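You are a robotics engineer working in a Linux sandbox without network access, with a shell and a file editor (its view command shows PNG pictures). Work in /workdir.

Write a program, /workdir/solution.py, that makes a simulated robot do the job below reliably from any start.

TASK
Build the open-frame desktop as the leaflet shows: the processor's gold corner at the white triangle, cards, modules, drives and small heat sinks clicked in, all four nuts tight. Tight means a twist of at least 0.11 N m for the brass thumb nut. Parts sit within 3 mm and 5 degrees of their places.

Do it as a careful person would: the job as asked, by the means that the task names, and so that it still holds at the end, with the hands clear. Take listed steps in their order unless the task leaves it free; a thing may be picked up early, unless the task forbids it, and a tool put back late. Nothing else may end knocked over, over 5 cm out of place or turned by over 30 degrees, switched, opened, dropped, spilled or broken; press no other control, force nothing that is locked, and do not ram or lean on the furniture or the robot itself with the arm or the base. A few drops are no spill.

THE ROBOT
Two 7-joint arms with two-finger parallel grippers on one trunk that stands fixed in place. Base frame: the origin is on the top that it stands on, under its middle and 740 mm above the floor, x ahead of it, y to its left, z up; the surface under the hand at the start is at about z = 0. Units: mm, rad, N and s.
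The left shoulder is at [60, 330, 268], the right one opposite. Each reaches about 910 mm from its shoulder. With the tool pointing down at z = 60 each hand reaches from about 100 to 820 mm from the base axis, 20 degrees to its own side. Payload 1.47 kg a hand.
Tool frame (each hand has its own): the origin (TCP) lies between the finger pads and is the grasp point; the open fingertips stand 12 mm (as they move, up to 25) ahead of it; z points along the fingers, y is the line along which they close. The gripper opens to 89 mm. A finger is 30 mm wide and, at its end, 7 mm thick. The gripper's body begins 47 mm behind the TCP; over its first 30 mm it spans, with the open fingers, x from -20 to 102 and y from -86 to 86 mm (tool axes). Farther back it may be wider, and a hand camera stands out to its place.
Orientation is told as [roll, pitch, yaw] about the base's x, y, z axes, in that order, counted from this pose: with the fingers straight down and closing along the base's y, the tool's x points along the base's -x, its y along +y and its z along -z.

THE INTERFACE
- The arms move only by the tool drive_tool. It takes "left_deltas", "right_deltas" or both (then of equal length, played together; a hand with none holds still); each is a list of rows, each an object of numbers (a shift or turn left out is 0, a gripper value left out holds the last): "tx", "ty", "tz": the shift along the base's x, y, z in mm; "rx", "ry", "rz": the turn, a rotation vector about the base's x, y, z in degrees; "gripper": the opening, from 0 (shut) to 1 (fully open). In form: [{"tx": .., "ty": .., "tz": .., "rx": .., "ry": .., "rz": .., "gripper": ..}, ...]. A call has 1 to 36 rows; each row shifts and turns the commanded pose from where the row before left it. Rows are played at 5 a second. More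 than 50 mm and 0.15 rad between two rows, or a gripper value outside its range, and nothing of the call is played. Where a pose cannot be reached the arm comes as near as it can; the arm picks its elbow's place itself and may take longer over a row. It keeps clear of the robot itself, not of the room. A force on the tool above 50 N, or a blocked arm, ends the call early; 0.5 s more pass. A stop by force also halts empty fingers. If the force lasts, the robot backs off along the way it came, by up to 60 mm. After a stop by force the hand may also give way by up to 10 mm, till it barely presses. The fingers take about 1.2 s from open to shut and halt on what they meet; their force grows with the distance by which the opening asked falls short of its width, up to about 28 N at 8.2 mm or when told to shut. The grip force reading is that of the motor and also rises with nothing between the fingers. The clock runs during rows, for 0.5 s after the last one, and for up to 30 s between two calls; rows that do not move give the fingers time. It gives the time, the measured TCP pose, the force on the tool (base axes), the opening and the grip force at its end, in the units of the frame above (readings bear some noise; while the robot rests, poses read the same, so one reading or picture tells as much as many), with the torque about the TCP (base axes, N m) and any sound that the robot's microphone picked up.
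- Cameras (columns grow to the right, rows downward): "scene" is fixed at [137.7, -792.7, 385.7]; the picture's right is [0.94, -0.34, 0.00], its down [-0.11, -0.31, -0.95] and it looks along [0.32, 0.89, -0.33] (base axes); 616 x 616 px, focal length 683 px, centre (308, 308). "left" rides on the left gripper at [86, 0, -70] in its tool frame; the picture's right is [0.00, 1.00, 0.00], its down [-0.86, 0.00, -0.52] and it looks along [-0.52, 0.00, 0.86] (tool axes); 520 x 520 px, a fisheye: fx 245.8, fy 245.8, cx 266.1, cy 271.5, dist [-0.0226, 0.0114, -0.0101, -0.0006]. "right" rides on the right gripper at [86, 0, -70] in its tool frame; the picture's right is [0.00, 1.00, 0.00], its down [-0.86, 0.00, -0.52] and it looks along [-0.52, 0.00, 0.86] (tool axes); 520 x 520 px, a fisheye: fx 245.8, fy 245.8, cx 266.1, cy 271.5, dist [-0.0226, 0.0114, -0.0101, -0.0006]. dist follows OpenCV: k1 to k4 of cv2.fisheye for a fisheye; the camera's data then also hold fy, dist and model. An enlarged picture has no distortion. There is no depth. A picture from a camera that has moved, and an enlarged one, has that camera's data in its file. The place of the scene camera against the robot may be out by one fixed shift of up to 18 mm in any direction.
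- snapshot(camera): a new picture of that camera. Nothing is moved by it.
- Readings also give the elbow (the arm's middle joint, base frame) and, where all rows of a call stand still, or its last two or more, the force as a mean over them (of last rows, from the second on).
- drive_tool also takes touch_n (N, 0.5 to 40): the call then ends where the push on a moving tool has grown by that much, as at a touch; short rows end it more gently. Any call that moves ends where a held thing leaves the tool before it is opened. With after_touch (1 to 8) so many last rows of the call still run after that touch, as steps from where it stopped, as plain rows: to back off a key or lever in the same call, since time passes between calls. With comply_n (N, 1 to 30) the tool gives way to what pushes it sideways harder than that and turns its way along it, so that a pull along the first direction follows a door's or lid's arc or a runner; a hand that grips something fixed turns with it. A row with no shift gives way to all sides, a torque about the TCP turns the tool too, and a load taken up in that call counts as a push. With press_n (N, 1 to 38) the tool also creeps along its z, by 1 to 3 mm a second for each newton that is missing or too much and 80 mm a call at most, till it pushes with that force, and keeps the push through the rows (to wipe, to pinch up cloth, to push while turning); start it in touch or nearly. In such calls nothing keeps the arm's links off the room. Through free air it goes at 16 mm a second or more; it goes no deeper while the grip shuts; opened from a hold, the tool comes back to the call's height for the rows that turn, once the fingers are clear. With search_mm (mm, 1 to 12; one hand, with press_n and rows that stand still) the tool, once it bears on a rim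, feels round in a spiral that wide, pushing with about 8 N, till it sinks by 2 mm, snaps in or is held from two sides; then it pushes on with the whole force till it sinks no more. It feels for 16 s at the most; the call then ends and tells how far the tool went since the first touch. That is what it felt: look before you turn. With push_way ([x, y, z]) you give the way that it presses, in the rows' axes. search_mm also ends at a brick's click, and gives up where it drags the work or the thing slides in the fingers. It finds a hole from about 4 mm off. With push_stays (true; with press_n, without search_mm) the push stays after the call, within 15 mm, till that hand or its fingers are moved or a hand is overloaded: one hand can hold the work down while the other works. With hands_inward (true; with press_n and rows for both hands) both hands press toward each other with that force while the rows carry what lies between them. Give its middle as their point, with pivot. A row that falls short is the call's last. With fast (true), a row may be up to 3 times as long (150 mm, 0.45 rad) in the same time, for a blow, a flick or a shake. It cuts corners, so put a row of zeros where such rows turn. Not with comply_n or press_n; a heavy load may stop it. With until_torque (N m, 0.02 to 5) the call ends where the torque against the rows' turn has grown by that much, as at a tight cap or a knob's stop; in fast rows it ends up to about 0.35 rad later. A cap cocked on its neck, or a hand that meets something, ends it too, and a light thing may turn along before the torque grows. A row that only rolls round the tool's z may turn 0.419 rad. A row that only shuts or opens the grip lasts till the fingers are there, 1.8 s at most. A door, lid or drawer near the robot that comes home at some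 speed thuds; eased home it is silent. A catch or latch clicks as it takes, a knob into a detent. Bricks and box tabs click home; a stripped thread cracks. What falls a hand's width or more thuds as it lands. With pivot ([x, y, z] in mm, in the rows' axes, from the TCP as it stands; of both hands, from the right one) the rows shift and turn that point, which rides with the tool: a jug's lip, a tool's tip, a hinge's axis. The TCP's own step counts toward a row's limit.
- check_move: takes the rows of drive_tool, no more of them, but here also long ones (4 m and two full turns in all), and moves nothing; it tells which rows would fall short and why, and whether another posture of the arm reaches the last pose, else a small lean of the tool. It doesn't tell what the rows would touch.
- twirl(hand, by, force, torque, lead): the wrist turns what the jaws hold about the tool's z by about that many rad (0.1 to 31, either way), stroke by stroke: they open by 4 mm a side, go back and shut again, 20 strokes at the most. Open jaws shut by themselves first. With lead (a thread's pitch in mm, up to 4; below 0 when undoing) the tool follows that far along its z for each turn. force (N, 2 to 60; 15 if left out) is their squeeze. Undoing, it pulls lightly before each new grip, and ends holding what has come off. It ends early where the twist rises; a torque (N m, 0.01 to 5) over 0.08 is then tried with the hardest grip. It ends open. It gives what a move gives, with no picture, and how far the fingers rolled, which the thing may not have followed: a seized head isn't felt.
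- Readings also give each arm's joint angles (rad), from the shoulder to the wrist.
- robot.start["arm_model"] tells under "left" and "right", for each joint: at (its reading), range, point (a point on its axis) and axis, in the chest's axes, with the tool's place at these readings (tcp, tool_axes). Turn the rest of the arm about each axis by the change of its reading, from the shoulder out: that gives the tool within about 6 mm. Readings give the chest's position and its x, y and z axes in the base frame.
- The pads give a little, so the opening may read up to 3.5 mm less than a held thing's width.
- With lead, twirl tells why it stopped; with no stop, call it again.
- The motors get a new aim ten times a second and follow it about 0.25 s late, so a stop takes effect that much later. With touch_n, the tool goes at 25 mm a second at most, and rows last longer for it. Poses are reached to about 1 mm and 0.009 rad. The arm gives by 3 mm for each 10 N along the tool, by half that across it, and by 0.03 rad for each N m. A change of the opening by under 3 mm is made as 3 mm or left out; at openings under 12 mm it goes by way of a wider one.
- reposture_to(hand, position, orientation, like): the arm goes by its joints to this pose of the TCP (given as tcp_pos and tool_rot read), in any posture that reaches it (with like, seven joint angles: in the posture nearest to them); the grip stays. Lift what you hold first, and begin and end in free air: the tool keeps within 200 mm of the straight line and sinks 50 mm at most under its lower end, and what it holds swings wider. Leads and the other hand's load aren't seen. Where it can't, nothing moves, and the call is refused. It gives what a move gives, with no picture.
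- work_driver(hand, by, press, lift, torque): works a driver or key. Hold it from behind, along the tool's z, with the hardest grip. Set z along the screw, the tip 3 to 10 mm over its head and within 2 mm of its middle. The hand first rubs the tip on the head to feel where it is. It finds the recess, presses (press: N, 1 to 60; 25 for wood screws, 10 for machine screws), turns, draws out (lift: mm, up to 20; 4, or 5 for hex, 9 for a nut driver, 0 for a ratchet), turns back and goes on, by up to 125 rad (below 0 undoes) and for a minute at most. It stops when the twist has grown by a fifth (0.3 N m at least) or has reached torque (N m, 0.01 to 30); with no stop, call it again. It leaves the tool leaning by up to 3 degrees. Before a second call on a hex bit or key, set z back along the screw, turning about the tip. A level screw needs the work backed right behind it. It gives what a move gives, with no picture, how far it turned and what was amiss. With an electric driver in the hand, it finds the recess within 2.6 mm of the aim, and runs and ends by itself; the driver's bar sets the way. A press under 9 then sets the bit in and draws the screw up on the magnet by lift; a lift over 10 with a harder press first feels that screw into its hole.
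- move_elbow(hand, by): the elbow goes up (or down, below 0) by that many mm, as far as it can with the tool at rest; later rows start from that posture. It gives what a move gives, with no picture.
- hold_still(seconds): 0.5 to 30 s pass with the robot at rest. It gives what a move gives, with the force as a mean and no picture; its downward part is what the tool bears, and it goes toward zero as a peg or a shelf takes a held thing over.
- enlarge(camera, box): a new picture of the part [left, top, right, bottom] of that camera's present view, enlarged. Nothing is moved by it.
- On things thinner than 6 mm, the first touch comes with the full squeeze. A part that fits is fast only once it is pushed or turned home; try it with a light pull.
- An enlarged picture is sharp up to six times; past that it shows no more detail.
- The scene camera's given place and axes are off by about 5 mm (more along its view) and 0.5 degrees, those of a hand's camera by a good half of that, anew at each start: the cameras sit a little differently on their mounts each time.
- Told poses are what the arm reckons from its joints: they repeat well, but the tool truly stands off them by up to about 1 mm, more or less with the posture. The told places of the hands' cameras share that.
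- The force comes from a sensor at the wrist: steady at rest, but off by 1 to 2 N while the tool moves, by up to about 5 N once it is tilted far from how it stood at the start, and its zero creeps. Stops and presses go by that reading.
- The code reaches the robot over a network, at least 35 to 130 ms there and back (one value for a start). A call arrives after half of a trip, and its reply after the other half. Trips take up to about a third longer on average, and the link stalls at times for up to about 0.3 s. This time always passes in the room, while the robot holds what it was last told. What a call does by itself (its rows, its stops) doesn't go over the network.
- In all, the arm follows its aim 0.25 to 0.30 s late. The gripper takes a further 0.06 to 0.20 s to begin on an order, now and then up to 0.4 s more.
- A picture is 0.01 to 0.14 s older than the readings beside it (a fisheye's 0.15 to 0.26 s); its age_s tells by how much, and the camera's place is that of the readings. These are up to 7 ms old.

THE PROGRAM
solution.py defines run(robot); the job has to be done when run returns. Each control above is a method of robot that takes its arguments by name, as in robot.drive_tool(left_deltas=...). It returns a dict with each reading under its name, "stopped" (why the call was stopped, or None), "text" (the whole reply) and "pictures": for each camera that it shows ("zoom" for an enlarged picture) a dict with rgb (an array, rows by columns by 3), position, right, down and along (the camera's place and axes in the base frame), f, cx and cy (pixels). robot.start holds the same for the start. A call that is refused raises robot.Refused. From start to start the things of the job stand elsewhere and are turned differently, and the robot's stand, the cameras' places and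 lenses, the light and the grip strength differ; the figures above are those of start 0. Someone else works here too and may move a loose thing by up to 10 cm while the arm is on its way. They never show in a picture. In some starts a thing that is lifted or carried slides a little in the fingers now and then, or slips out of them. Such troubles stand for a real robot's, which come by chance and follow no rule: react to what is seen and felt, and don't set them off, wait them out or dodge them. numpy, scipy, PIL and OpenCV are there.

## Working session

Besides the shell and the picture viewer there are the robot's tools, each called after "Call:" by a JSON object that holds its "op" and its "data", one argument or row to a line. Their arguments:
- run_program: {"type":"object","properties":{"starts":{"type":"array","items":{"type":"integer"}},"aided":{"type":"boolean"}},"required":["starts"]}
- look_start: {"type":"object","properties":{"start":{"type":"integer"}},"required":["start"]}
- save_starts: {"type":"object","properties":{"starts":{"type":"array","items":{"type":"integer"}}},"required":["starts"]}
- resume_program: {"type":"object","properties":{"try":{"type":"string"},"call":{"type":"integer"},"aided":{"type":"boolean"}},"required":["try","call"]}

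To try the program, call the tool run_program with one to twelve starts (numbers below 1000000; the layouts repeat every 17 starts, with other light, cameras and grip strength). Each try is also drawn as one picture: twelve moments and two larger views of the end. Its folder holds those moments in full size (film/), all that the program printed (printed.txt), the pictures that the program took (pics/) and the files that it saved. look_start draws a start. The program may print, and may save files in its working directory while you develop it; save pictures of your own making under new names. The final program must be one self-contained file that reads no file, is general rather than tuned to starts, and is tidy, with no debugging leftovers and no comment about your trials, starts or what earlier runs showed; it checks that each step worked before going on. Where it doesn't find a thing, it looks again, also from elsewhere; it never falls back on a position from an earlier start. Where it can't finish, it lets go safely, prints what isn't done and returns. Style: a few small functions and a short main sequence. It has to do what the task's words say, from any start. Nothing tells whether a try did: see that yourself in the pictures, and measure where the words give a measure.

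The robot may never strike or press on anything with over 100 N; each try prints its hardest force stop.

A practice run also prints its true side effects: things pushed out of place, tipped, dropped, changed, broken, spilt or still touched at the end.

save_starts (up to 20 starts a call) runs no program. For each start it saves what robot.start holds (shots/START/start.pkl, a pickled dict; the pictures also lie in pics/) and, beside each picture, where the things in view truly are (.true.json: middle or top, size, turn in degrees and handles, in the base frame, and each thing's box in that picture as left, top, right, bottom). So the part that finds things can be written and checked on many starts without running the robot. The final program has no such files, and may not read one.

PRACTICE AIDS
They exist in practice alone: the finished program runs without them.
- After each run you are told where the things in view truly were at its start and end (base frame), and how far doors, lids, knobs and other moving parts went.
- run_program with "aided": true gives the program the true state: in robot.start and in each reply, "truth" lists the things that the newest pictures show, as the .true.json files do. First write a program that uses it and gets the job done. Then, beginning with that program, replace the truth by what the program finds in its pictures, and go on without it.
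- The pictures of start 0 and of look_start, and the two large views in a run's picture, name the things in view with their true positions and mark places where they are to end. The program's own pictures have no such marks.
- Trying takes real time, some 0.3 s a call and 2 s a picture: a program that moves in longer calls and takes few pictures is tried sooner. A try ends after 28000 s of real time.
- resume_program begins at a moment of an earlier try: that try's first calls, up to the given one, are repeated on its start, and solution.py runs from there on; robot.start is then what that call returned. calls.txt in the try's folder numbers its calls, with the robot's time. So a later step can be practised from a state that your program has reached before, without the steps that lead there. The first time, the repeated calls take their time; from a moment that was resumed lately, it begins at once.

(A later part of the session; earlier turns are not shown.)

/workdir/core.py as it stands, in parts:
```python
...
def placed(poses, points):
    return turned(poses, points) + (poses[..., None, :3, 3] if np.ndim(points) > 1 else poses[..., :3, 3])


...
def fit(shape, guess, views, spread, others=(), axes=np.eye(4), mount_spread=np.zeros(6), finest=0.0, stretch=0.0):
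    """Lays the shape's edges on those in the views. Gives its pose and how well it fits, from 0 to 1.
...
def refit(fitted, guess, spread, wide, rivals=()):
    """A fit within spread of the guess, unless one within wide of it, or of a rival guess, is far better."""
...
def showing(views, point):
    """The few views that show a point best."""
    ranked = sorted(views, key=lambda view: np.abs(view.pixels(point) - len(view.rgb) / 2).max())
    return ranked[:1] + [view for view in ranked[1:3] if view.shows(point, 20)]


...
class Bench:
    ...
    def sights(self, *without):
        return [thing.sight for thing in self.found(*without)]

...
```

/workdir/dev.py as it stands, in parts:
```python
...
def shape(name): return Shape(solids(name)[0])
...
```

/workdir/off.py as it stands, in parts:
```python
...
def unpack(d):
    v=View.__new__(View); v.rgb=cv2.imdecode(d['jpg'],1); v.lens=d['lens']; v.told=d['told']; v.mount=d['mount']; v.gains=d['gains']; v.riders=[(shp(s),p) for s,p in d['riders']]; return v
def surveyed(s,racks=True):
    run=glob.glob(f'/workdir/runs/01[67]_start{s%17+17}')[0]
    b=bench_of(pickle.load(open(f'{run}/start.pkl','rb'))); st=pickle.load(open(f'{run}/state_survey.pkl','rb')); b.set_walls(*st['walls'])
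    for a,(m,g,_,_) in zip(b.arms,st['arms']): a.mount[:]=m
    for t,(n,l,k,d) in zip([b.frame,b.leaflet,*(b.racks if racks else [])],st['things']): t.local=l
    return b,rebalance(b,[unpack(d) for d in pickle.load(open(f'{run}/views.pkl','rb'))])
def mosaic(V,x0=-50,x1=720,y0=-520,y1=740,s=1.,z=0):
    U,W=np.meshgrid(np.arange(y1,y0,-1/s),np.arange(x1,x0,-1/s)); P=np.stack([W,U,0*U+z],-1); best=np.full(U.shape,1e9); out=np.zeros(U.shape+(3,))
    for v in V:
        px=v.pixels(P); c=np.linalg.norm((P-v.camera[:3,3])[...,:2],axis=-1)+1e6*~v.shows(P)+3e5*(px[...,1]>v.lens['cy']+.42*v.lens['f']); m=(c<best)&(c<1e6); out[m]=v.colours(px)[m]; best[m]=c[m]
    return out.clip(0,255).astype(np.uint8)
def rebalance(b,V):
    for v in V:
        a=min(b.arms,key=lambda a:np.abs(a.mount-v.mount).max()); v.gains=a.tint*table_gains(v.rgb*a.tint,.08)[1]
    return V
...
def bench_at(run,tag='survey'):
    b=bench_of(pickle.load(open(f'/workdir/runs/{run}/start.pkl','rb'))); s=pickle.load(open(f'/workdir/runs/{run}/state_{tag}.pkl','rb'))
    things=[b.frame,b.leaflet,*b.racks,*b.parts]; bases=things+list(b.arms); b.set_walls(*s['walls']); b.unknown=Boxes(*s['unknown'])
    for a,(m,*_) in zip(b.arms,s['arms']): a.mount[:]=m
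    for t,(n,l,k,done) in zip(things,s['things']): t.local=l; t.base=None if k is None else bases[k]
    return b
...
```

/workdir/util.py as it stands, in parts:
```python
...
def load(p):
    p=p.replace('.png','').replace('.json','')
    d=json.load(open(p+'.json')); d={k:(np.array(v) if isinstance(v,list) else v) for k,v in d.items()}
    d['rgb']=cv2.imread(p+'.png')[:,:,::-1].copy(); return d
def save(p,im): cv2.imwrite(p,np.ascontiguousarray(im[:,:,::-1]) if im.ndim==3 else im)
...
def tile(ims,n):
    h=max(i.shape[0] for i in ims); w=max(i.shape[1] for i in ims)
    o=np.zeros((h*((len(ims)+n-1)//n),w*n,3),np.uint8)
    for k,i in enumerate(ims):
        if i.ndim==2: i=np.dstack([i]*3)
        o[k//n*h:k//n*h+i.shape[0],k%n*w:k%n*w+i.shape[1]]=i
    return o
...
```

```bash
cd /workdir; export OMP_NUM_THREADS=1 OPENBLAS_NUM_THREADS=1; cat > t30.py <<'E'
from off import *
import sys,time
runs=sorted(glob.glob('runs/023_start5[2-9]')+glob.glob('runs/023_start6*')+glob.glob('runs/01[67]_start3[0-3]')+glob.glob('runs/01[67]_start29')+glob.glob('runs/01[67]_start17'))
for run in runs[int(sys.argv[1])::2]:
    run=run[5:]; b=bench_at(run); V=rebalance(b,[unpack(d) for d in pickle.load(open(f'runs/{run}/views.pkl','rb'))]); out=[]
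    at={p:p.base is not None for p in b.parts}
    for p in b.parts: p.local=None
    for p in b.parts:
        if p.home and 'drive' not in p.name:
            others=b.sights(p)+[b.walls]
            tried=lambda place,spread: fit(p.shape,place,showing(V,placed(place,p.shape.middle)),np.array(spread),others)
            pl,q=refit(tried,p.holder,[1.2,1.2,.4,.005,.005,.01],[1.2,1.2,.4,.08,.08,.02])
            out.append('%s%s%.2f'%(p.name[:3],'+' if at[p] else '-',q))
    print(run[-2:],*out,flush=True)
E
python3 t30.py 0 > o1.txt & python3 t30.py 1 > o2.txt; wait; sort o1.txt o2.txt
```

```text
17 pro-0.49 mem-0.41 mem-0.51 pow-0.14 fla-0.55 coi-0.47 net-0.07 gra-0.66
29 pro-0.52 mem-0.34 mem-0.44 pow-0.37 fla-0.62 coi-0.58 net-0.07 gra-0.54
30 pro-0.55 mem-0.50 mem-0.50 pow-0.10 fla-0.57 coi-0.44 net-0.06 gra-0.71
31 pro-0.49 mem-0.36 mem-0.43 pow-0.15 fla-0.50 coi-0.29 net-0.05 gra-0.61
32 pro-0.50 mem-0.46 mem-0.50 pow-0.29 fla-0.55 coi-0.50 net-0.03 gra-0.21
33 pro-0.48 mem-0.41 mem-0.42 pow-0.34 fla-0.52 coi-0.38 net-0.08 gra-0.16
52 pro+0.56 mem+0.39 mem+0.43 pow+0.35 fla+0.56 coi+0.43 net-0.06 gra-0.13
53 pro+0.56 mem+0.46 mem+0.48 pow+0.34 fla+0.53 coi+0.49 net+0.51 gra-0.19
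54 pro+0.54 mem+0.41 mem+0.43 pow+0.43 fla+0.61 coi+0.44 net-0.06 gra+0.66
55 pro+0.54 mem+0.42 mem+0.41 pow+0.39 fla+0.56 coi+0.42 net-0.09 gra-0.11
56 pro+0.58 mem+0.49 mem+0.44 pow-0.18 fla+0.48 coi+0.45 net+0.38 gra+0.68
57 pro+0.46 mem+0.47 mem+0.53 pow+0.33 fla+0.42 coi+0.47 net-0.07 gra-0.12
58 pro+0.59 mem+0.49 mem+0.41 pow-0.14 fla+0.44 coi+0.62 net-0.03 gra-0.04
59 pro+0.55 mem+0.50 mem+0.55 pow+0.31 fla+0.30 coi-0.00 net-0.05 gra+0.61
60 pro+0.49 mem+0.37 mem+0.46 pow-0.14 fla+0.47 coi+0.38 net-0.05 gra+0.67
61 pro+0.56 mem+0.39 mem+0.49 pow+0.39 fla+0.62 coi+0.38 net+0.32 gra+0.66
62 pro+0.50 mem+0.36 mem+0.50 pow+0.29 fla+0.48 coi+0.61 net-0.05 gra+0.67
```

```bash
cd /workdir; export OMP_NUM_THREADS=1 OPENBLAS_NUM_THREADS=1; cat > t31.py <<'E'
from off import *
from util import *
ims=[]
for s in range(17):
    b,V=surveyed(s); im=np.ascontiguousarray(mosaic(V[:15],x0=200,x1=740,y0=-520,y1=0,s=.6,z=30))
    px=lambda p:(int((0-p[1])*.6),int((740-p[0])*.6))
    r=b.racks[0]; c=placed(r.place,np.array([(-58,-29,0),(179,-29,0),(179,109,0),(-58,109,0)])); cv2.polylines(im,[np.array([px(p) for p in c])],True,(255,0,255))
    c=placed(r.place,np.array([(195,-40,0),(400,-40,0),(400,200,0),(195,200,0)])); cv2.polylines(im,[np.array([px(p) for p in c])],True,(255,255,0))
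    for x in (300,400,500,600): cv2.putText(im,str(x),(0,px((x,0))[1]),0,.35,(255,255,255))
    cv2.putText(im,str(s),(280,12),0,.5,(255,255,0)); ims.append(im)
save('v/a.png',tile(ims,5))
E
python3 t31.py
```

```text
(no output)
```

View /workdir/v/a.png

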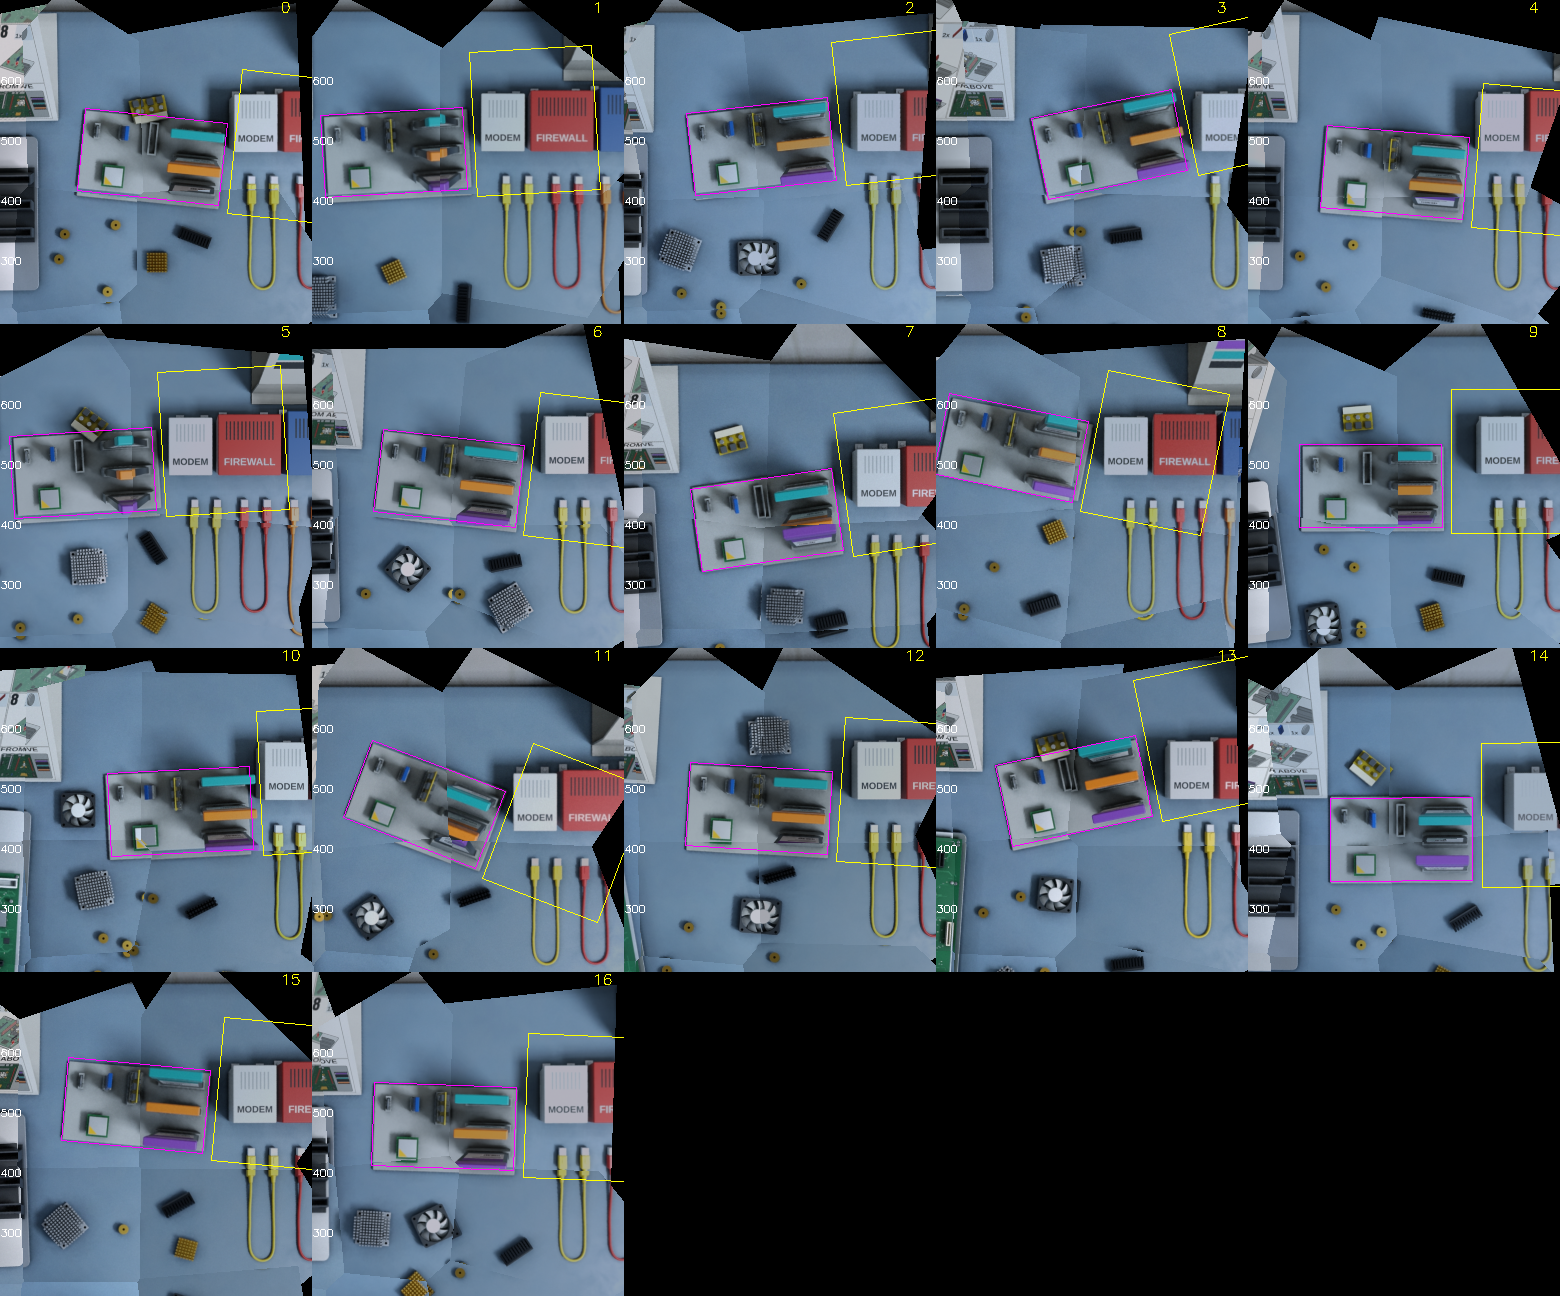

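```bash
cd /workdir; for s in 58 56 55 54 57 60 61; do python3 lg.py 023_start$s -b | grep -vE "^0 proc" | cut -c1-620; done; python3 lg.py 023_start58 15 -v | cut -c1-230 | sed -n 1,40p
```

```text
## 023_start58
1 chipset @126 S22q.69e1 L[34.0] !R !R !R {it found no way there; nothing moved} S22q.67e2 R[34.0] T.34:0.5 {fingers missed} S22q.64e0 L[34.0] !R !R !R {it found no way there; nothing moved} S22q.61e1 R[34.0] T.74:0.6 {fingers missed} S22q.67e1 L[34.0] T.68:0.2 {fingers missed} S22q.72e1 R[34.0] T.33:0.9 {fingers missed} S22q.62e1 L[34.0] !R !R !R {it found no way there; nothing moved} S22q.49e1 R[34.0] T.74:0.8 {fingers missed} S22q.51e2 L[34.0] T.70:0.5 {fingers missed} {RESULT False}
4 cooler  @364 S22q.66e1 L[60.0] {there is no free way for left arm} S22q.69e2 R[60.0] T.51:1.2 h.50:0.5 h.48:0.1 f.27:0.8 h.48:0.2 f.24:0.2 z26.1 z21.1 ~ z-0.9 z-0.7 z-0.8 s.37:0.6
15 graphi @988 S22q.71e5 L[47.7,15.4] T.57:1.1 h.60:0.4 h.42:0.4 T.78:1.6 h.72:0.7 {there is no free way for left arm} h.74:0.1 {there is no free way for left arm} h.72:0.1 {there is no free way for left arm} h.74:0.0 {there is no free way for left arm} h.73:0.1 {there is no free way for left arm} h.73:0.0 {there is no free way for left arm} h.72:0.1 {there is no free way for left arm} h.74:0.1 {there is no free way for left arm} h.73:0.1 {there is no free way for left arm} {RESULT False} <thud>
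18 purple @1140 S22q.51e1 R[11.6] T.53:1.2 h.40:1.4 h.34:0.6 T.38:3.7 h.58:0.4 h.62:0.2 f.56:2.8 h.64:0.3 f.63:2.5 z22.9 z20.5 ~ z0.1 z0.6 z-0.1 {no hand gets at} S600q.71e2 S22q.69e1 R[11.6] T.38:0.6 h.34:0.4 h.47:1.1 T.51:1.6 h.54:0.9 h.46:0.8 T.41:2.1 h.42:1.6 h.41:0.7 T.54:1.7 h.43:0.8 h.56:0.6 T.46:1.2 h.24:1.2 h.43:1.0 T.50:1.6 {keeps changing hands} h.39:0.6 h.48:0.6 T.51:1.5 h.46:1.8 h.60:0.9 T.53:1.8 h.55:0.8 h.48:0.5 T.51:1.1 h.37:1.0 h.35:0.5 T.38:1.7 h.43:1.3 !R h.47:0.7 T.64:3.4 {keeps changing hands} S600q.56e2 S22q.48e2 R[11.6] T.27:1.5 h.25:0.9 h.30:1.3 T.38:1.5 h.43:1.2 !R h.43:0.5 T.39:2.1 h.36:
## 023_start56
2 regulat @181 S22q.54e0 L[22.0,56.0] T.67:0.7 !198 t342 drild thing left the tool; the commanded pose is no'} {slipped out} S600q.65e0 S22q.67e0 L[22.0,56.0] T.68:0.6 h.61:0.6 h.66:0.8 T.49:0.6 h.40:1.0 h.34:0.9 f.24:0.7 h.28:0.5 f.23:0.5 z6.7 z-1.0 <snap> z-3.6
4 cooler  @350 S22q.63e1 L[60.0] {there is no free way for right arm} S22q.57e1 L[60.0] T.44:0.5 h.49:1.0 h.48:0.3 f.26:0.4 h.45:0.2 f.20:0.2 z26.9 z-0.6 s.33:0.7
5 thumb n @402 S22q.89 R[17.6] T.20:0.6 h.25:0.6 !421 t731 reptool; the commanded pose is now the measured one'} {slipped out} S600q.87 S22q.89 L[17.6,17.6] T.46:0.5 h.40:0.2 h.38:0.4 T.71:1.2 h.59:0.3 h.35:0.7 f.23:1.4 h.30:0.4 f.23:0.3 z12.3 z2.7 ~ z2.4 f.24:0.6 ST
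## 023_start55
1 chipset @130 S22q.71e0 L[34.0] T.65:1.3 {fingers missed} S22q.72e0 R[34.0] T.61:0.7 h.44:0.5 h.49:0.7 f.46:1.2 h.50:0.2 f.41:0.1 z5.8 z0.5 <snap> z-0.8
6 thumb n @365 S22q.87 L[17.6] T.60:1.6 {fingers missed} S22q.00 S22q.00 S600q.74 S22q.88 R[17.6] T.44:0.6 h.48:0.2 h.27:0.5 f.32:1.6 h.20:0.2 f.31:0.4 z11.5 z4.2 ~ z3.7 f.33:0.7 ST
14 networ @847 S22q.70e5 L[62.0,10.6] T.41:0.6 h.67:15.7 h.82:0.1 T.01:0.9 {is no longer where it was} h.75:0.6 h.75:0.4 T.03:1.0 {is no longer where it was} S600q.60e5 S22q.65e5 R[52.0,1.6] T.57:0.3 h.53:0.3 h.48:1.3 T.53:1.4 h.50:0.5 !R h.35:0.6 f.42:0.6 h.37:0.1 f.42:0.2 z9.1 z0.3 z0.1 f.33:0.6 <snap> PT
## 023_start54
7 thumb n @462 S22q.88 L[17.6] T.62:0.9 {fingers missed} S22q.00 S22q.00 S600q.79 S22q.88 R[17.6] T.50:0.8 h.26:0.6 h.26:0.2 f.17:0.8 h.23:0.3 f.15:1.2 z11.8 z3.1 ~ z1.9 f.23:1.0 ST
14 networ @881 S22q.55e6 L[22.5,10.6] T.50:0.3 h.49:0.4 !R h.44:0.9 T.52:1.9 h.43:1.3 !R !R !R !R {it found no way there; nothing moved} h.45:0.1 !R !R !R !R {it found no way there; nothing moved} !R !R !R !R h.45:0.1 !R !R !R !R {it found no way there; nothing moved} !R !R !R !R h.45:0.0 !R !R !R !R {it found no way there; nothing moved} !R !R !R !R h.45:0.0 !R !R !R !R {it found no way there; nothing moved} !R !R !R !R h.46:0.1 !R !R !R !R {it found no way there; nothing moved} S600q.68e4 S22q.47e4 R[52.0,1.6] T.52:0.4 h.55:0.3 h.48:1.5 T.65:1.1 h.53:0.5 h.48:0.9 f.48:0.3 h.47:0.4 f.46:0.2 z8.9 z-0.4 z-0.7 f.34
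## 023_start57
6 thumb n @384 S22q.87 R[17.6] T.24:0.4 {fingers missed} S22q.03 S22q.03 S600q.95 S22q.91 L[17.6] T.63:0.3 h.58:0.5 h.58:0.6 f.33:0.4 h.58:0.1 f.33:0.4 z12.1 z3.6 ~ z2.8 f.36:0.5 ST
## 023_start60
7 thumb n @462 S22q.80 L[17.6] T.58:1.6 {fingers missed} S22q.00 S22q.00 S600q.71 S22q.87 R[17.6] T.62:1.0 h.63:0.8 h.28:0.1 f.19:1.7 h.26:0.4 f.15:2.1 z12.0 z3.3 ~ z3.0 f.21:1.4 ST
## 023_start61
3 process @555 S22q.74e1 R[60.0] T.58:0.7 h.48:0.6 h.69:1.1 f.22:0.6 h.70:0.4 f.24:0.1 z52.6 z14.8 z10.9 {is not home} S600q.88e1 S22q.77e1 R[60.0] T.55:1.6 h.71:1.2 h.71:0.5 f.25:1.4 h.71:0.2 f.24:0.1 z53.3 z-1.2 z-1.1 s.53:0.6
## 023_start58
 15 graphics card
STATE 15 call 988 real 3292
search graphics card r22 q0.71 at [405.1,446.4,10.5] up [1.0,0.03,0.04] err [-0.9,4.4,-0.5] (9.1s)
choose graphics card left [(47.7,[29.0,23.0,36.0],[-0.97,0.26,0.0],1.8),(15.4,[7.0,-12.0,63.0],[0.0,0.0,-1.0],6.4)] (3.3s)
  997 t2263 drive l 1x{gripper: 0.63} {} -> [413.5,409.9,205.1] F [0.3,0.5,0.2] g 55.2 
  fit take #1000 q0.57 d [-0.22,1.1,0.11] [0.2,0.2,-0.1] f445 err [-1.1,5.5,-0.4]
  1001 t2266 drive l 2x{tx: -1.61,ty: 6.54,tz: -19.03,rx: 0.15,ry: 0.24,rz: -0.05} {} -> [407.8,444.1,76.1] F [0.4,0.4,0.4] g 55.2 
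  1002 t2270 drive l 12x{tx: -3.91,ty: 12.76,tz: -42.97} {touch_n: 5} -> [404.2,457.1,33.4] F [0.5,0.2,0.4] g 55.2 
  1003 t2271 drive l 1x{gripper: 0.0} {} -> [404.7,457.1,33.4] F [0.6,0.1,0.2] g 47.6 
  1004 t2273 drive l 5x{tx: 0.57,ty: 0.47,tz: 22.14,rx: -0.2,ry: 0.07,rz: 0.03} {touch_n: 14.5} -> [405.2,457.8,55.4] F [0.5,0.2,-1.3] g 47.6 
  1005 t2274 drive l 3x{tz: 38.0} {} -> [404.7,457.9,93.3] F [0.1,0.3,-1.6] g 47.6 
  fit check_hold #1007 q0.60 d [0.26,-0.35,-0.03] [0.1,-0.5,0.1] f208 err [-1.1,5.6,-0.7]
choose graphics card left [(48.6,[29.0,24.0,37.0],[-0.97,0.25,0.0],0.0),(15.4,[7.0,-12.0,63.0],[0.0,0.0,-1.0],4.5)] (0.2s)
  fit check_hold #1013 q0.42 d [-0.41,-0.02,-0.08] [-0.2,-0.2,0.1] f207 err [-2.1,-3.5,-2.9]
  1014 t2290 drive r 1x{gripper: 0.26} {} -> [307.1,-329.8,620.9] F [-0.2,-1.3,0.6] g 22.7 
  fit take #1017 q0.78 d [-0.53,1.52,0.26] [-0.3,-0.3,0.0] f300 err [-2.6,-1.9,-2.6]
  1018 t2296 drive r 2x{tx: -0.28,ty: 9.69,tz: -18.21,rx: -0.22,ry: -0.51,rz: -0.24} {} -> [351.6,-78.3,259.9] F [0.6,-1.3,1.0] g 22.7 
  1019 t2299 drive r 12x{tx: 2.69,ty: 17.48,tz: -41.38} {touch_n: 5} -> [353.7,-60.1,219.4] F [1.1,-1.1,1.1] g 22.7 
  1020 t2300 drive r 1x{gripper: 0.0} {} -> [354.1,-60.4,219.4] F [2.7,-2.4,0.8] g 15.1 
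  1021 t2302 drive l 1x{gripper: 0.62} {} -> [317.7,-66.1,186.4] F [0.6,0.2,1.1] g 55.2 
  1022 t2303 drive l 4x{tx: -41.14,ty: 46.89,tz: 17.63,rx: 0.12,ry: -0.13,rz: -0.09} {} -> [276.1,-18.5,203.7] F [0.8,-0.2,0.9] g 55.2 
  fit check_hold #1024 q0.72 d [-0.34,0.63,0.21] [0.1,-0.1,0.1] f210 err [-2.5,-1.5,-1.7]
choose graphics card right [(16.1,[6.0,-12.0,63.0],[0.0,0.0,-1.0],0.0)] (0.0s)
offer TROUBLE there is no free way for the left arm
SAY graphics card: there is no free way for the left arm
  fit check_hold #1026 q0.74 d [-0.06,0.1,0.09] [-0.1,-0.1,0.0] f212 err [-2.5,-1.4,-1.8]
choose graphics card right [(16.1,[6.0,-12.0,63.0],[0.0,0.0,-1.0],0.0)] (0.0s)
offer TROUBLE there is no free way for the left arm
SAY graphics card: there is no free way for the left arm
lay_down TROUBLE there is no free way for the left arm
  fit check_hold #1028 q0.72 d [-0.06,0.03,0.0] [-0.1,0.1,0.1] f212 err [-2.5,-1.4,-1.7]
choose graphics card right [(16.1,[6.0,-12.0,63.0],[0.0,0.0,-1.0],0.0)] (0.0s)
offer TROUBLE there is no free way for the left arm
SAY graphics card: there is no free way for the left arm
lay_down TROUBLE there is no free way for the left arm
  fit check_hold #1030 q0.74 d [0.01,0.03,-0.02] [0.0,0.0,0.0] f212 err [-2.5,-1.4,-1.7]
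choose graphics card right [(16.1,[6.0,-12.0,63.0],[0.0,0.0,-1.0],0.0)] (0.0s)
offer TROUBLE there is no free way for the left arm
SAY graphics card: there is no free way for the left arm
```

```bash
cd /workdir && wc -l src/*.py && cat src/a_geometry.py src/b_shapes.py
```

```text
   153 src/a_geometry.py
   107 src/b_shapes.py
   459 src/c_vision.py
   114 src/d_arm.py
   192 src/e_robot.py
   102 src/f_models.py
   243 src/g_parts.py
    62 src/h_bench.py
   201 src/i_find.py
    96 src/j_plan.py
   330 src/k_work.py
    25 src/l_main.py
  2084 total
"""Builds the open-frame desktop with two arms, their hand cameras and a box model of every part.

Units are mm, rad and N. Poses are 4 x 4 matrices, often stacked; "a_in_b" is the pose of a in the axes of b.
"""
import collections
import contextlib
import copy
import itertools
from dataclasses import dataclass, field
from functools import cached_property, lru_cache

import cv2
import numpy as np
from scipy.spatial import ConvexHull
from scipy.spatial.transform import Rotation

RNG = np.random.default_rng(0)
X, Y, Z = np.eye(3)
DEG = np.pi / 180


class Trouble(Exception):
    """A step that did not work."""


class Refusal(Trouble):
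    """A call that the robot did not take."""


# ---------------------------------------------------------------- geometry

def unit(v):
    return v / np.maximum(np.linalg.norm(v, axis=-1, keepdims=True), 1e-9)


def pose(shift=(0, 0, 0), turn=(0, 0, 0)):
    """Pose from a shift and a rotation vector."""
    shift, turn = np.broadcast_arrays(np.asarray(shift, float), np.asarray(turn, float))
    out = np.zeros(shift.shape[:-1] + (4, 4))
    out[..., :3, :3] = Rotation.from_rotvec(turn.reshape(-1, 3).copy()).as_matrix().reshape(shift.shape + (3,))
    out[..., :3, 3], out[..., 3, 3] = shift, 1
    return out


def pose_of_axes(origin, x, y, z):
    return np.vstack([np.column_stack([x, y, z, origin]), [0, 0, 0, 1]]).astype(float)


def inv(poses):
    return np.linalg.inv(poses)


def turn_of(poses):
    return Rotation.from_matrix(poses[..., :3, :3].reshape(-1, 3, 3)).as_rotvec().reshape(poses.shape[:-2] + (3,))


def turned(poses, vectors):
    return vectors @ np.swapaxes(poses[..., :3, :3], -1, -2)


def placed(poses, points):
    return turned(poses, points) + (poses[..., None, :3, 3] if np.ndim(points) > 1 else poses[..., :3, 3])


def nudged(poses, steps):
    """Poses shifted along and turned about the outer axes, each about its own origin."""
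    out = pose(turn=steps[..., 3:]) @ poses
    out[..., :3, 3] = poses[..., :3, 3] + steps[..., :3]
    return out


def step_between(start, goal):
    """The step by which nudged takes start to goal."""
    return np.concatenate([goal[..., :3, 3] - start[..., :3, 3], turn_of(goal @ inv(start))], -1)


def ring(middle, radius, count=8):
    angles = np.arange(count) * 2 * np.pi / count
    return middle + radius * np.c_[np.cos(angles), np.sin(angles), 0 * angles]


def turns_about(axis, count):
    return pose(turn=np.arange(count)[:, None] * 2 * np.pi / count * axis)


def raised(poses, height):
    return pose(height * Z) @ poses


def backed(tools, distance):
    return tools @ pose(-distance * Z)


@dataclass
class Boxes:
    """Rounded boxes: the poses of their middles (..., n, 4, 4), half sizes (n, 3) and rounding radii (n)."""
    poses: np.ndarray
    half: np.ndarray
    radius: np.ndarray

    @staticmethod
    def of(rows):
        """From rows of x0, x1, y0, y1, z0, z1 and, if wanted, a radius that is added all round."""
        rows = np.array([tuple(row) + (0,) * (7 - len(row)) for row in rows], float).reshape(-1, 7)
        low, high = rows[:, 0:6:2], rows[:, 1:6:2]
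        return Boxes(pose((low + high) / 2), np.abs(high - low) / 2, rows[:, 6])

    def at(self, poses):
        return Boxes(poses[..., None, :, :] @ self.poses, self.half, self.radius)

    def __add__(self, other):
        stack = np.broadcast_shapes(self.poses.shape[:-3], other.poses.shape[:-3])
        poses = [np.broadcast_to(b.poses, stack + b.poses.shape[-3:]) for b in (self, other)]
        return Boxes(np.concatenate(poses, -3), np.vstack([self.half, other.half]), np.r_[self.radius, other.radius])

    def __getitem__(self, which):
        return Boxes(self.poses[..., which, :, :], self.half[which], self.radius[which])

    def extent(self):
        return np.einsum("...nij,nj->...ni", np.abs(self.poses[..., :3, :3]), self.half) + self.radius[:, None]

    def clearance(self, other, limit=30.0):
        """The least gap to the other boxes, up to limit, for each set in the stack; below 0 they overlap."""
        stack = np.broadcast_shapes(self.poses.shape[:-3], other.poses.shape[:-3])
        count = int(np.prod(stack))
        a, b, a_extent, b_extent = (np.broadcast_to(v, stack + v.shape[-n:]).reshape((count,) + v.shape[-n:]) for v, n in
                                    ((self.poses, 3), (other.poses, 3), (self.extent() + limit, 2), (other.extent(), 2)))
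        (a_low, a_high), (b_low, b_high) = ((p[..., :3, 3] - e, p[..., :3, 3] + e) for p, e in ((a, a_extent), (b, b_extent)))
        gaps = np.full(count, float(limit))
        for first in range(0, count if len(self.half) else 0, 200):
            some = slice(first, first + 200)
            s, j = np.nonzero(((b_low[some] < a_high[some].max(1)[:, None]) & (b_high[some] > a_low[some].min(1)[:, None])).all(2))
            s += first
            pairs, i = np.nonzero(((b_low[s, j, None] < a_high[s]) & (b_high[s, j, None] > a_low[s])).all(2))
            s, j = s[pairs], j[pairs]
            np.minimum.at(gaps, s, box_gap(a[s, i], self.half[i], b[s, j], other.half[j]) - self.radius[i] - other.radius[j])
        return gaps.reshape(stack)


def box_gap(a, a_half, b, b_half):
    """The widest gap between paired boxes along their separating axes."""
    b_axes = np.swapaxes(b[:, :3, :3], 1, 2) @ a[:, :3, :3]
    offset = np.einsum("ni,nij->nj", b[:, :3, 3] - a[:, :3, 3], a[:, :3, :3])
    a_axes = np.broadcast_to(np.eye(3), b_axes.shape)
    near_b = offset
    for _ in range(2):
        near_a = np.clip(near_b, -a_half, a_half)
        along_b = np.clip(np.einsum("nij,nj->ni", b_axes, near_a - offset), -b_half, b_half)
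        near_b = offset + np.einsum("ni,nij->nj", along_b, b_axes)
    crossed = np.cross(a_axes[:, :, None], b_axes[:, None]).reshape(-1, 9, 3)
    axes = unit(np.concatenate([a_axes, b_axes, crossed, (near_b - near_a)[:, None]], 1) + 1e-7)
    reach = np.abs(axes) @ a_half[..., None] + np.abs(axes @ np.swapaxes(b_axes, 1, 2)) @ b_half[..., None]
    return (np.abs(axes @ offset[..., None]) - reach)[..., 0].max(1, initial=-np.inf)
# ---------------------------------------------------------------- shapes

# Colours as they show beside the table's blue: red, green, blue, then how far hue and brightness may differ.
COLOURS = {"table": (95, 122, 150, 0.06, 0.4), "grey": (128, 138, 144, 0.07, 0.42), "black": (24, 29, 34, 0.08, 0.45),
           "white": (180, 185, 186, 0.08, 0.42), "dark": (48, 56, 64, 0.07, 0.5), "green": (34, 86, 54, 0.17, 0.42),
           "gold": (180, 155, 50, 0.22, 0.5), "brass": (112, 90, 30, 0.24, 0.5), "yellow": (100, 95, 26, 0.22, 0.5),
           "red": (145, 32, 29, 0.3, 0.5), "blue": (24, 64, 140, 0.2, 0.5), "orange": (215, 130, 48, 0.2, 0.45),
           "teal": (42, 160, 165, 0.2, 0.45), "purple": (125, 70, 178, 0.18, 0.45), "steel": (85, 95, 104, 0.08, 0.9),
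           "ochre": (118, 102, 42, 0.26, 0.55), "any": (110, 120, 125, 0.6, 1.0)}
PALETTE = np.array(list(COLOURS.values()))
WHITE, GOLD = list(COLOURS).index("white"), list(COLOURS).index("gold")


def prism(colour, outline, low, high, axis=2):
    """A convex outline drawn out along an axis: its colour and its two rings of corners."""
    return colour, np.array([np.roll(np.c_[outline, np.full(len(outline), h)], axis + 1, 1) for h in (low, high)], float)


def box(colour, x0, x1, y0, y1, z0, z1):
    return prism(colour, [(x0, y0), (x1, y0), (x1, y1), (x0, y1)], z0, z1)


def block(colour, x, y, x_size, y_size, z0, z1):
    return box(colour, x - x_size / 2, x + x_size / 2, y - y_size / 2, y + y_size / 2, z0, z1)


def rod(colour, u, v, radius, low, high, axis=2):
    return prism(colour, ring((u, v, 0), 1.01 * radius, 16)[:, :2], low, high, axis)


def moved(solids, place):
    return [(colour, placed(place, rings)) for colour, rings in solids]


def massive(solids):
    """The corners of the solids, but for mere markings."""
    return [rings for _, rings in solids if np.ptp(rings, axis=(0, 1)).min() > 0.6]


def bounds(solids):
    return Boxes.of(np.c_[rings.min((0, 1)), rings.max((0, 1))].ravel() for rings in massive(solids))


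class Shape:
    """Convex solids, with points spread over their edges and faces."""

    def __init__(self, solids):
        self.solids = solids
        self.corners = np.vstack([rings.reshape(-1, 3) for _, rings in solids])
        self.low, self.high = self.corners.min(0), self.corners.max(0)
        self.middle, self.radius = (self.low + self.high) / 2, np.linalg.norm(self.high - self.low) / 2
        self.faces, self.first_faces, colours = [], [], []
        for colour, (low, high) in solids:
            self.first_faces.append(len(self.faces))
            self.faces += [low, high] + list(np.stack([low, np.roll(low, 1, 0), np.roll(high, 1, 0), high], 1))
            colours += [list(COLOURS).index(colour)] * (len(low) + 2)
        self.colours = np.array(colours)
        self.owners = np.searchsorted(self.first_faces, np.arange(len(colours)), "right") - 1
        normals = unit(np.array([np.cross(face[1] - face[0], face[2] - face[0]) for face in self.faces]))
        middles = np.array([face.mean(0) for face in self.faces])
        outward = middles - np.array([rings.mean((0, 1)) for _, rings in solids])[self.owners]
        self.normals = normals * np.sign((normals * outward).sum(1))[:, None]
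        self.offsets = (self.normals * middles).sum(1)

    def depth_inside(self, points):
        return -np.maximum.reduceat(points @ self.normals.T - self.offsets, self.first_faces, 1).min(1)

    @cached_property
    def edges(self):
        """Points on the edges, and the edges' directions."""
        ends = np.concatenate([np.stack(pair, 1) for _, (low, high) in self.solids for pair in
                               ((low, np.roll(low, 1, 0)), (high, np.roll(high, 1, 0)), (low, high))])
        shares = np.concatenate([np.repeat((1, 1, 4 / max(4, len(low))), len(low)) for _, (low, _) in self.solids])
        lengths = np.linalg.norm(ends[:, 1] - ends[:, 0], axis=1) * shares
        marks = np.arange(0.3, lengths.sum(), max(np.sqrt(self.radius) / 6, lengths.sum() / 6000))
        which = np.searchsorted(np.cumsum(lengths), marks)
        along = unit(ends[which, 1] - ends[which, 0])
        points = ends[which, 1] - along * ((np.cumsum(lengths)[which] - marks) / shares[which])[:, None]
        free = self.depth_inside(points) < 0.02
        return points[free], along[free]

    @cached_property
    def skin(self):
        """Points spread evenly over the open surface, and the faces that they lie on."""
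        fans = [(k, face[0], face[i], face[i + 1]) for k, face in enumerate(self.faces) for i in range(1, len(face) - 1)]
        faces, a, b, c = (np.array(column) for column in zip(*fans))
        areas = np.linalg.norm(np.cross(b - a, c - a), axis=1)
        which = RNG.choice(len(fans), 2500, p=areas / areas.sum())
        points = (RNG.dirichlet((1, 1, 1), len(which))[..., None] * np.stack([a, b, c], 1)[which]).sum(1)
        free = np.all([self.depth_inside(points + lift * self.normals[faces[which]]) < 0 for lift in (0.3, 2.5)], 0)
        return points[free], faces[which][free]

    def cast(self, origin, rays):
        """How far rays from the origin go till they meet the shape, and the faces that they meet."""
        depths, faces = np.full(len(rays), np.inf), np.zeros(len(rays), int)
        slabs = (np.array([self.low, self.high])[:, None] - origin) / (rays + 1e-12)
        near = np.flatnonzero(slabs.min(0).max(1) <= slabs.max(0).min(1) + 0.01)
        if len(near):
            rates = self.normals.astype(np.float32) @ rays[near].T.astype(np.float32) + np.float32(1e-12)
            steps = (self.offsets - self.normals @ origin).astype(np.float32)[:, None] / rates
            entries = np.where(rates < 0, steps, np.float32(-1))
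            entry = np.maximum.reduceat(entries, self.first_faces)
            leave = np.minimum.reduceat(np.where(rates > 0, steps, np.float32(1e9)), self.first_faces)
            entry[(entry > leave) | (entry < 0)] = np.inf
            depths[near] = entry.min(0)
            faces[near] = ((entries == entry.min(0)) & (self.owners[:, None] == entry.argmin(0))).argmax(0)
        return depths, faces
```

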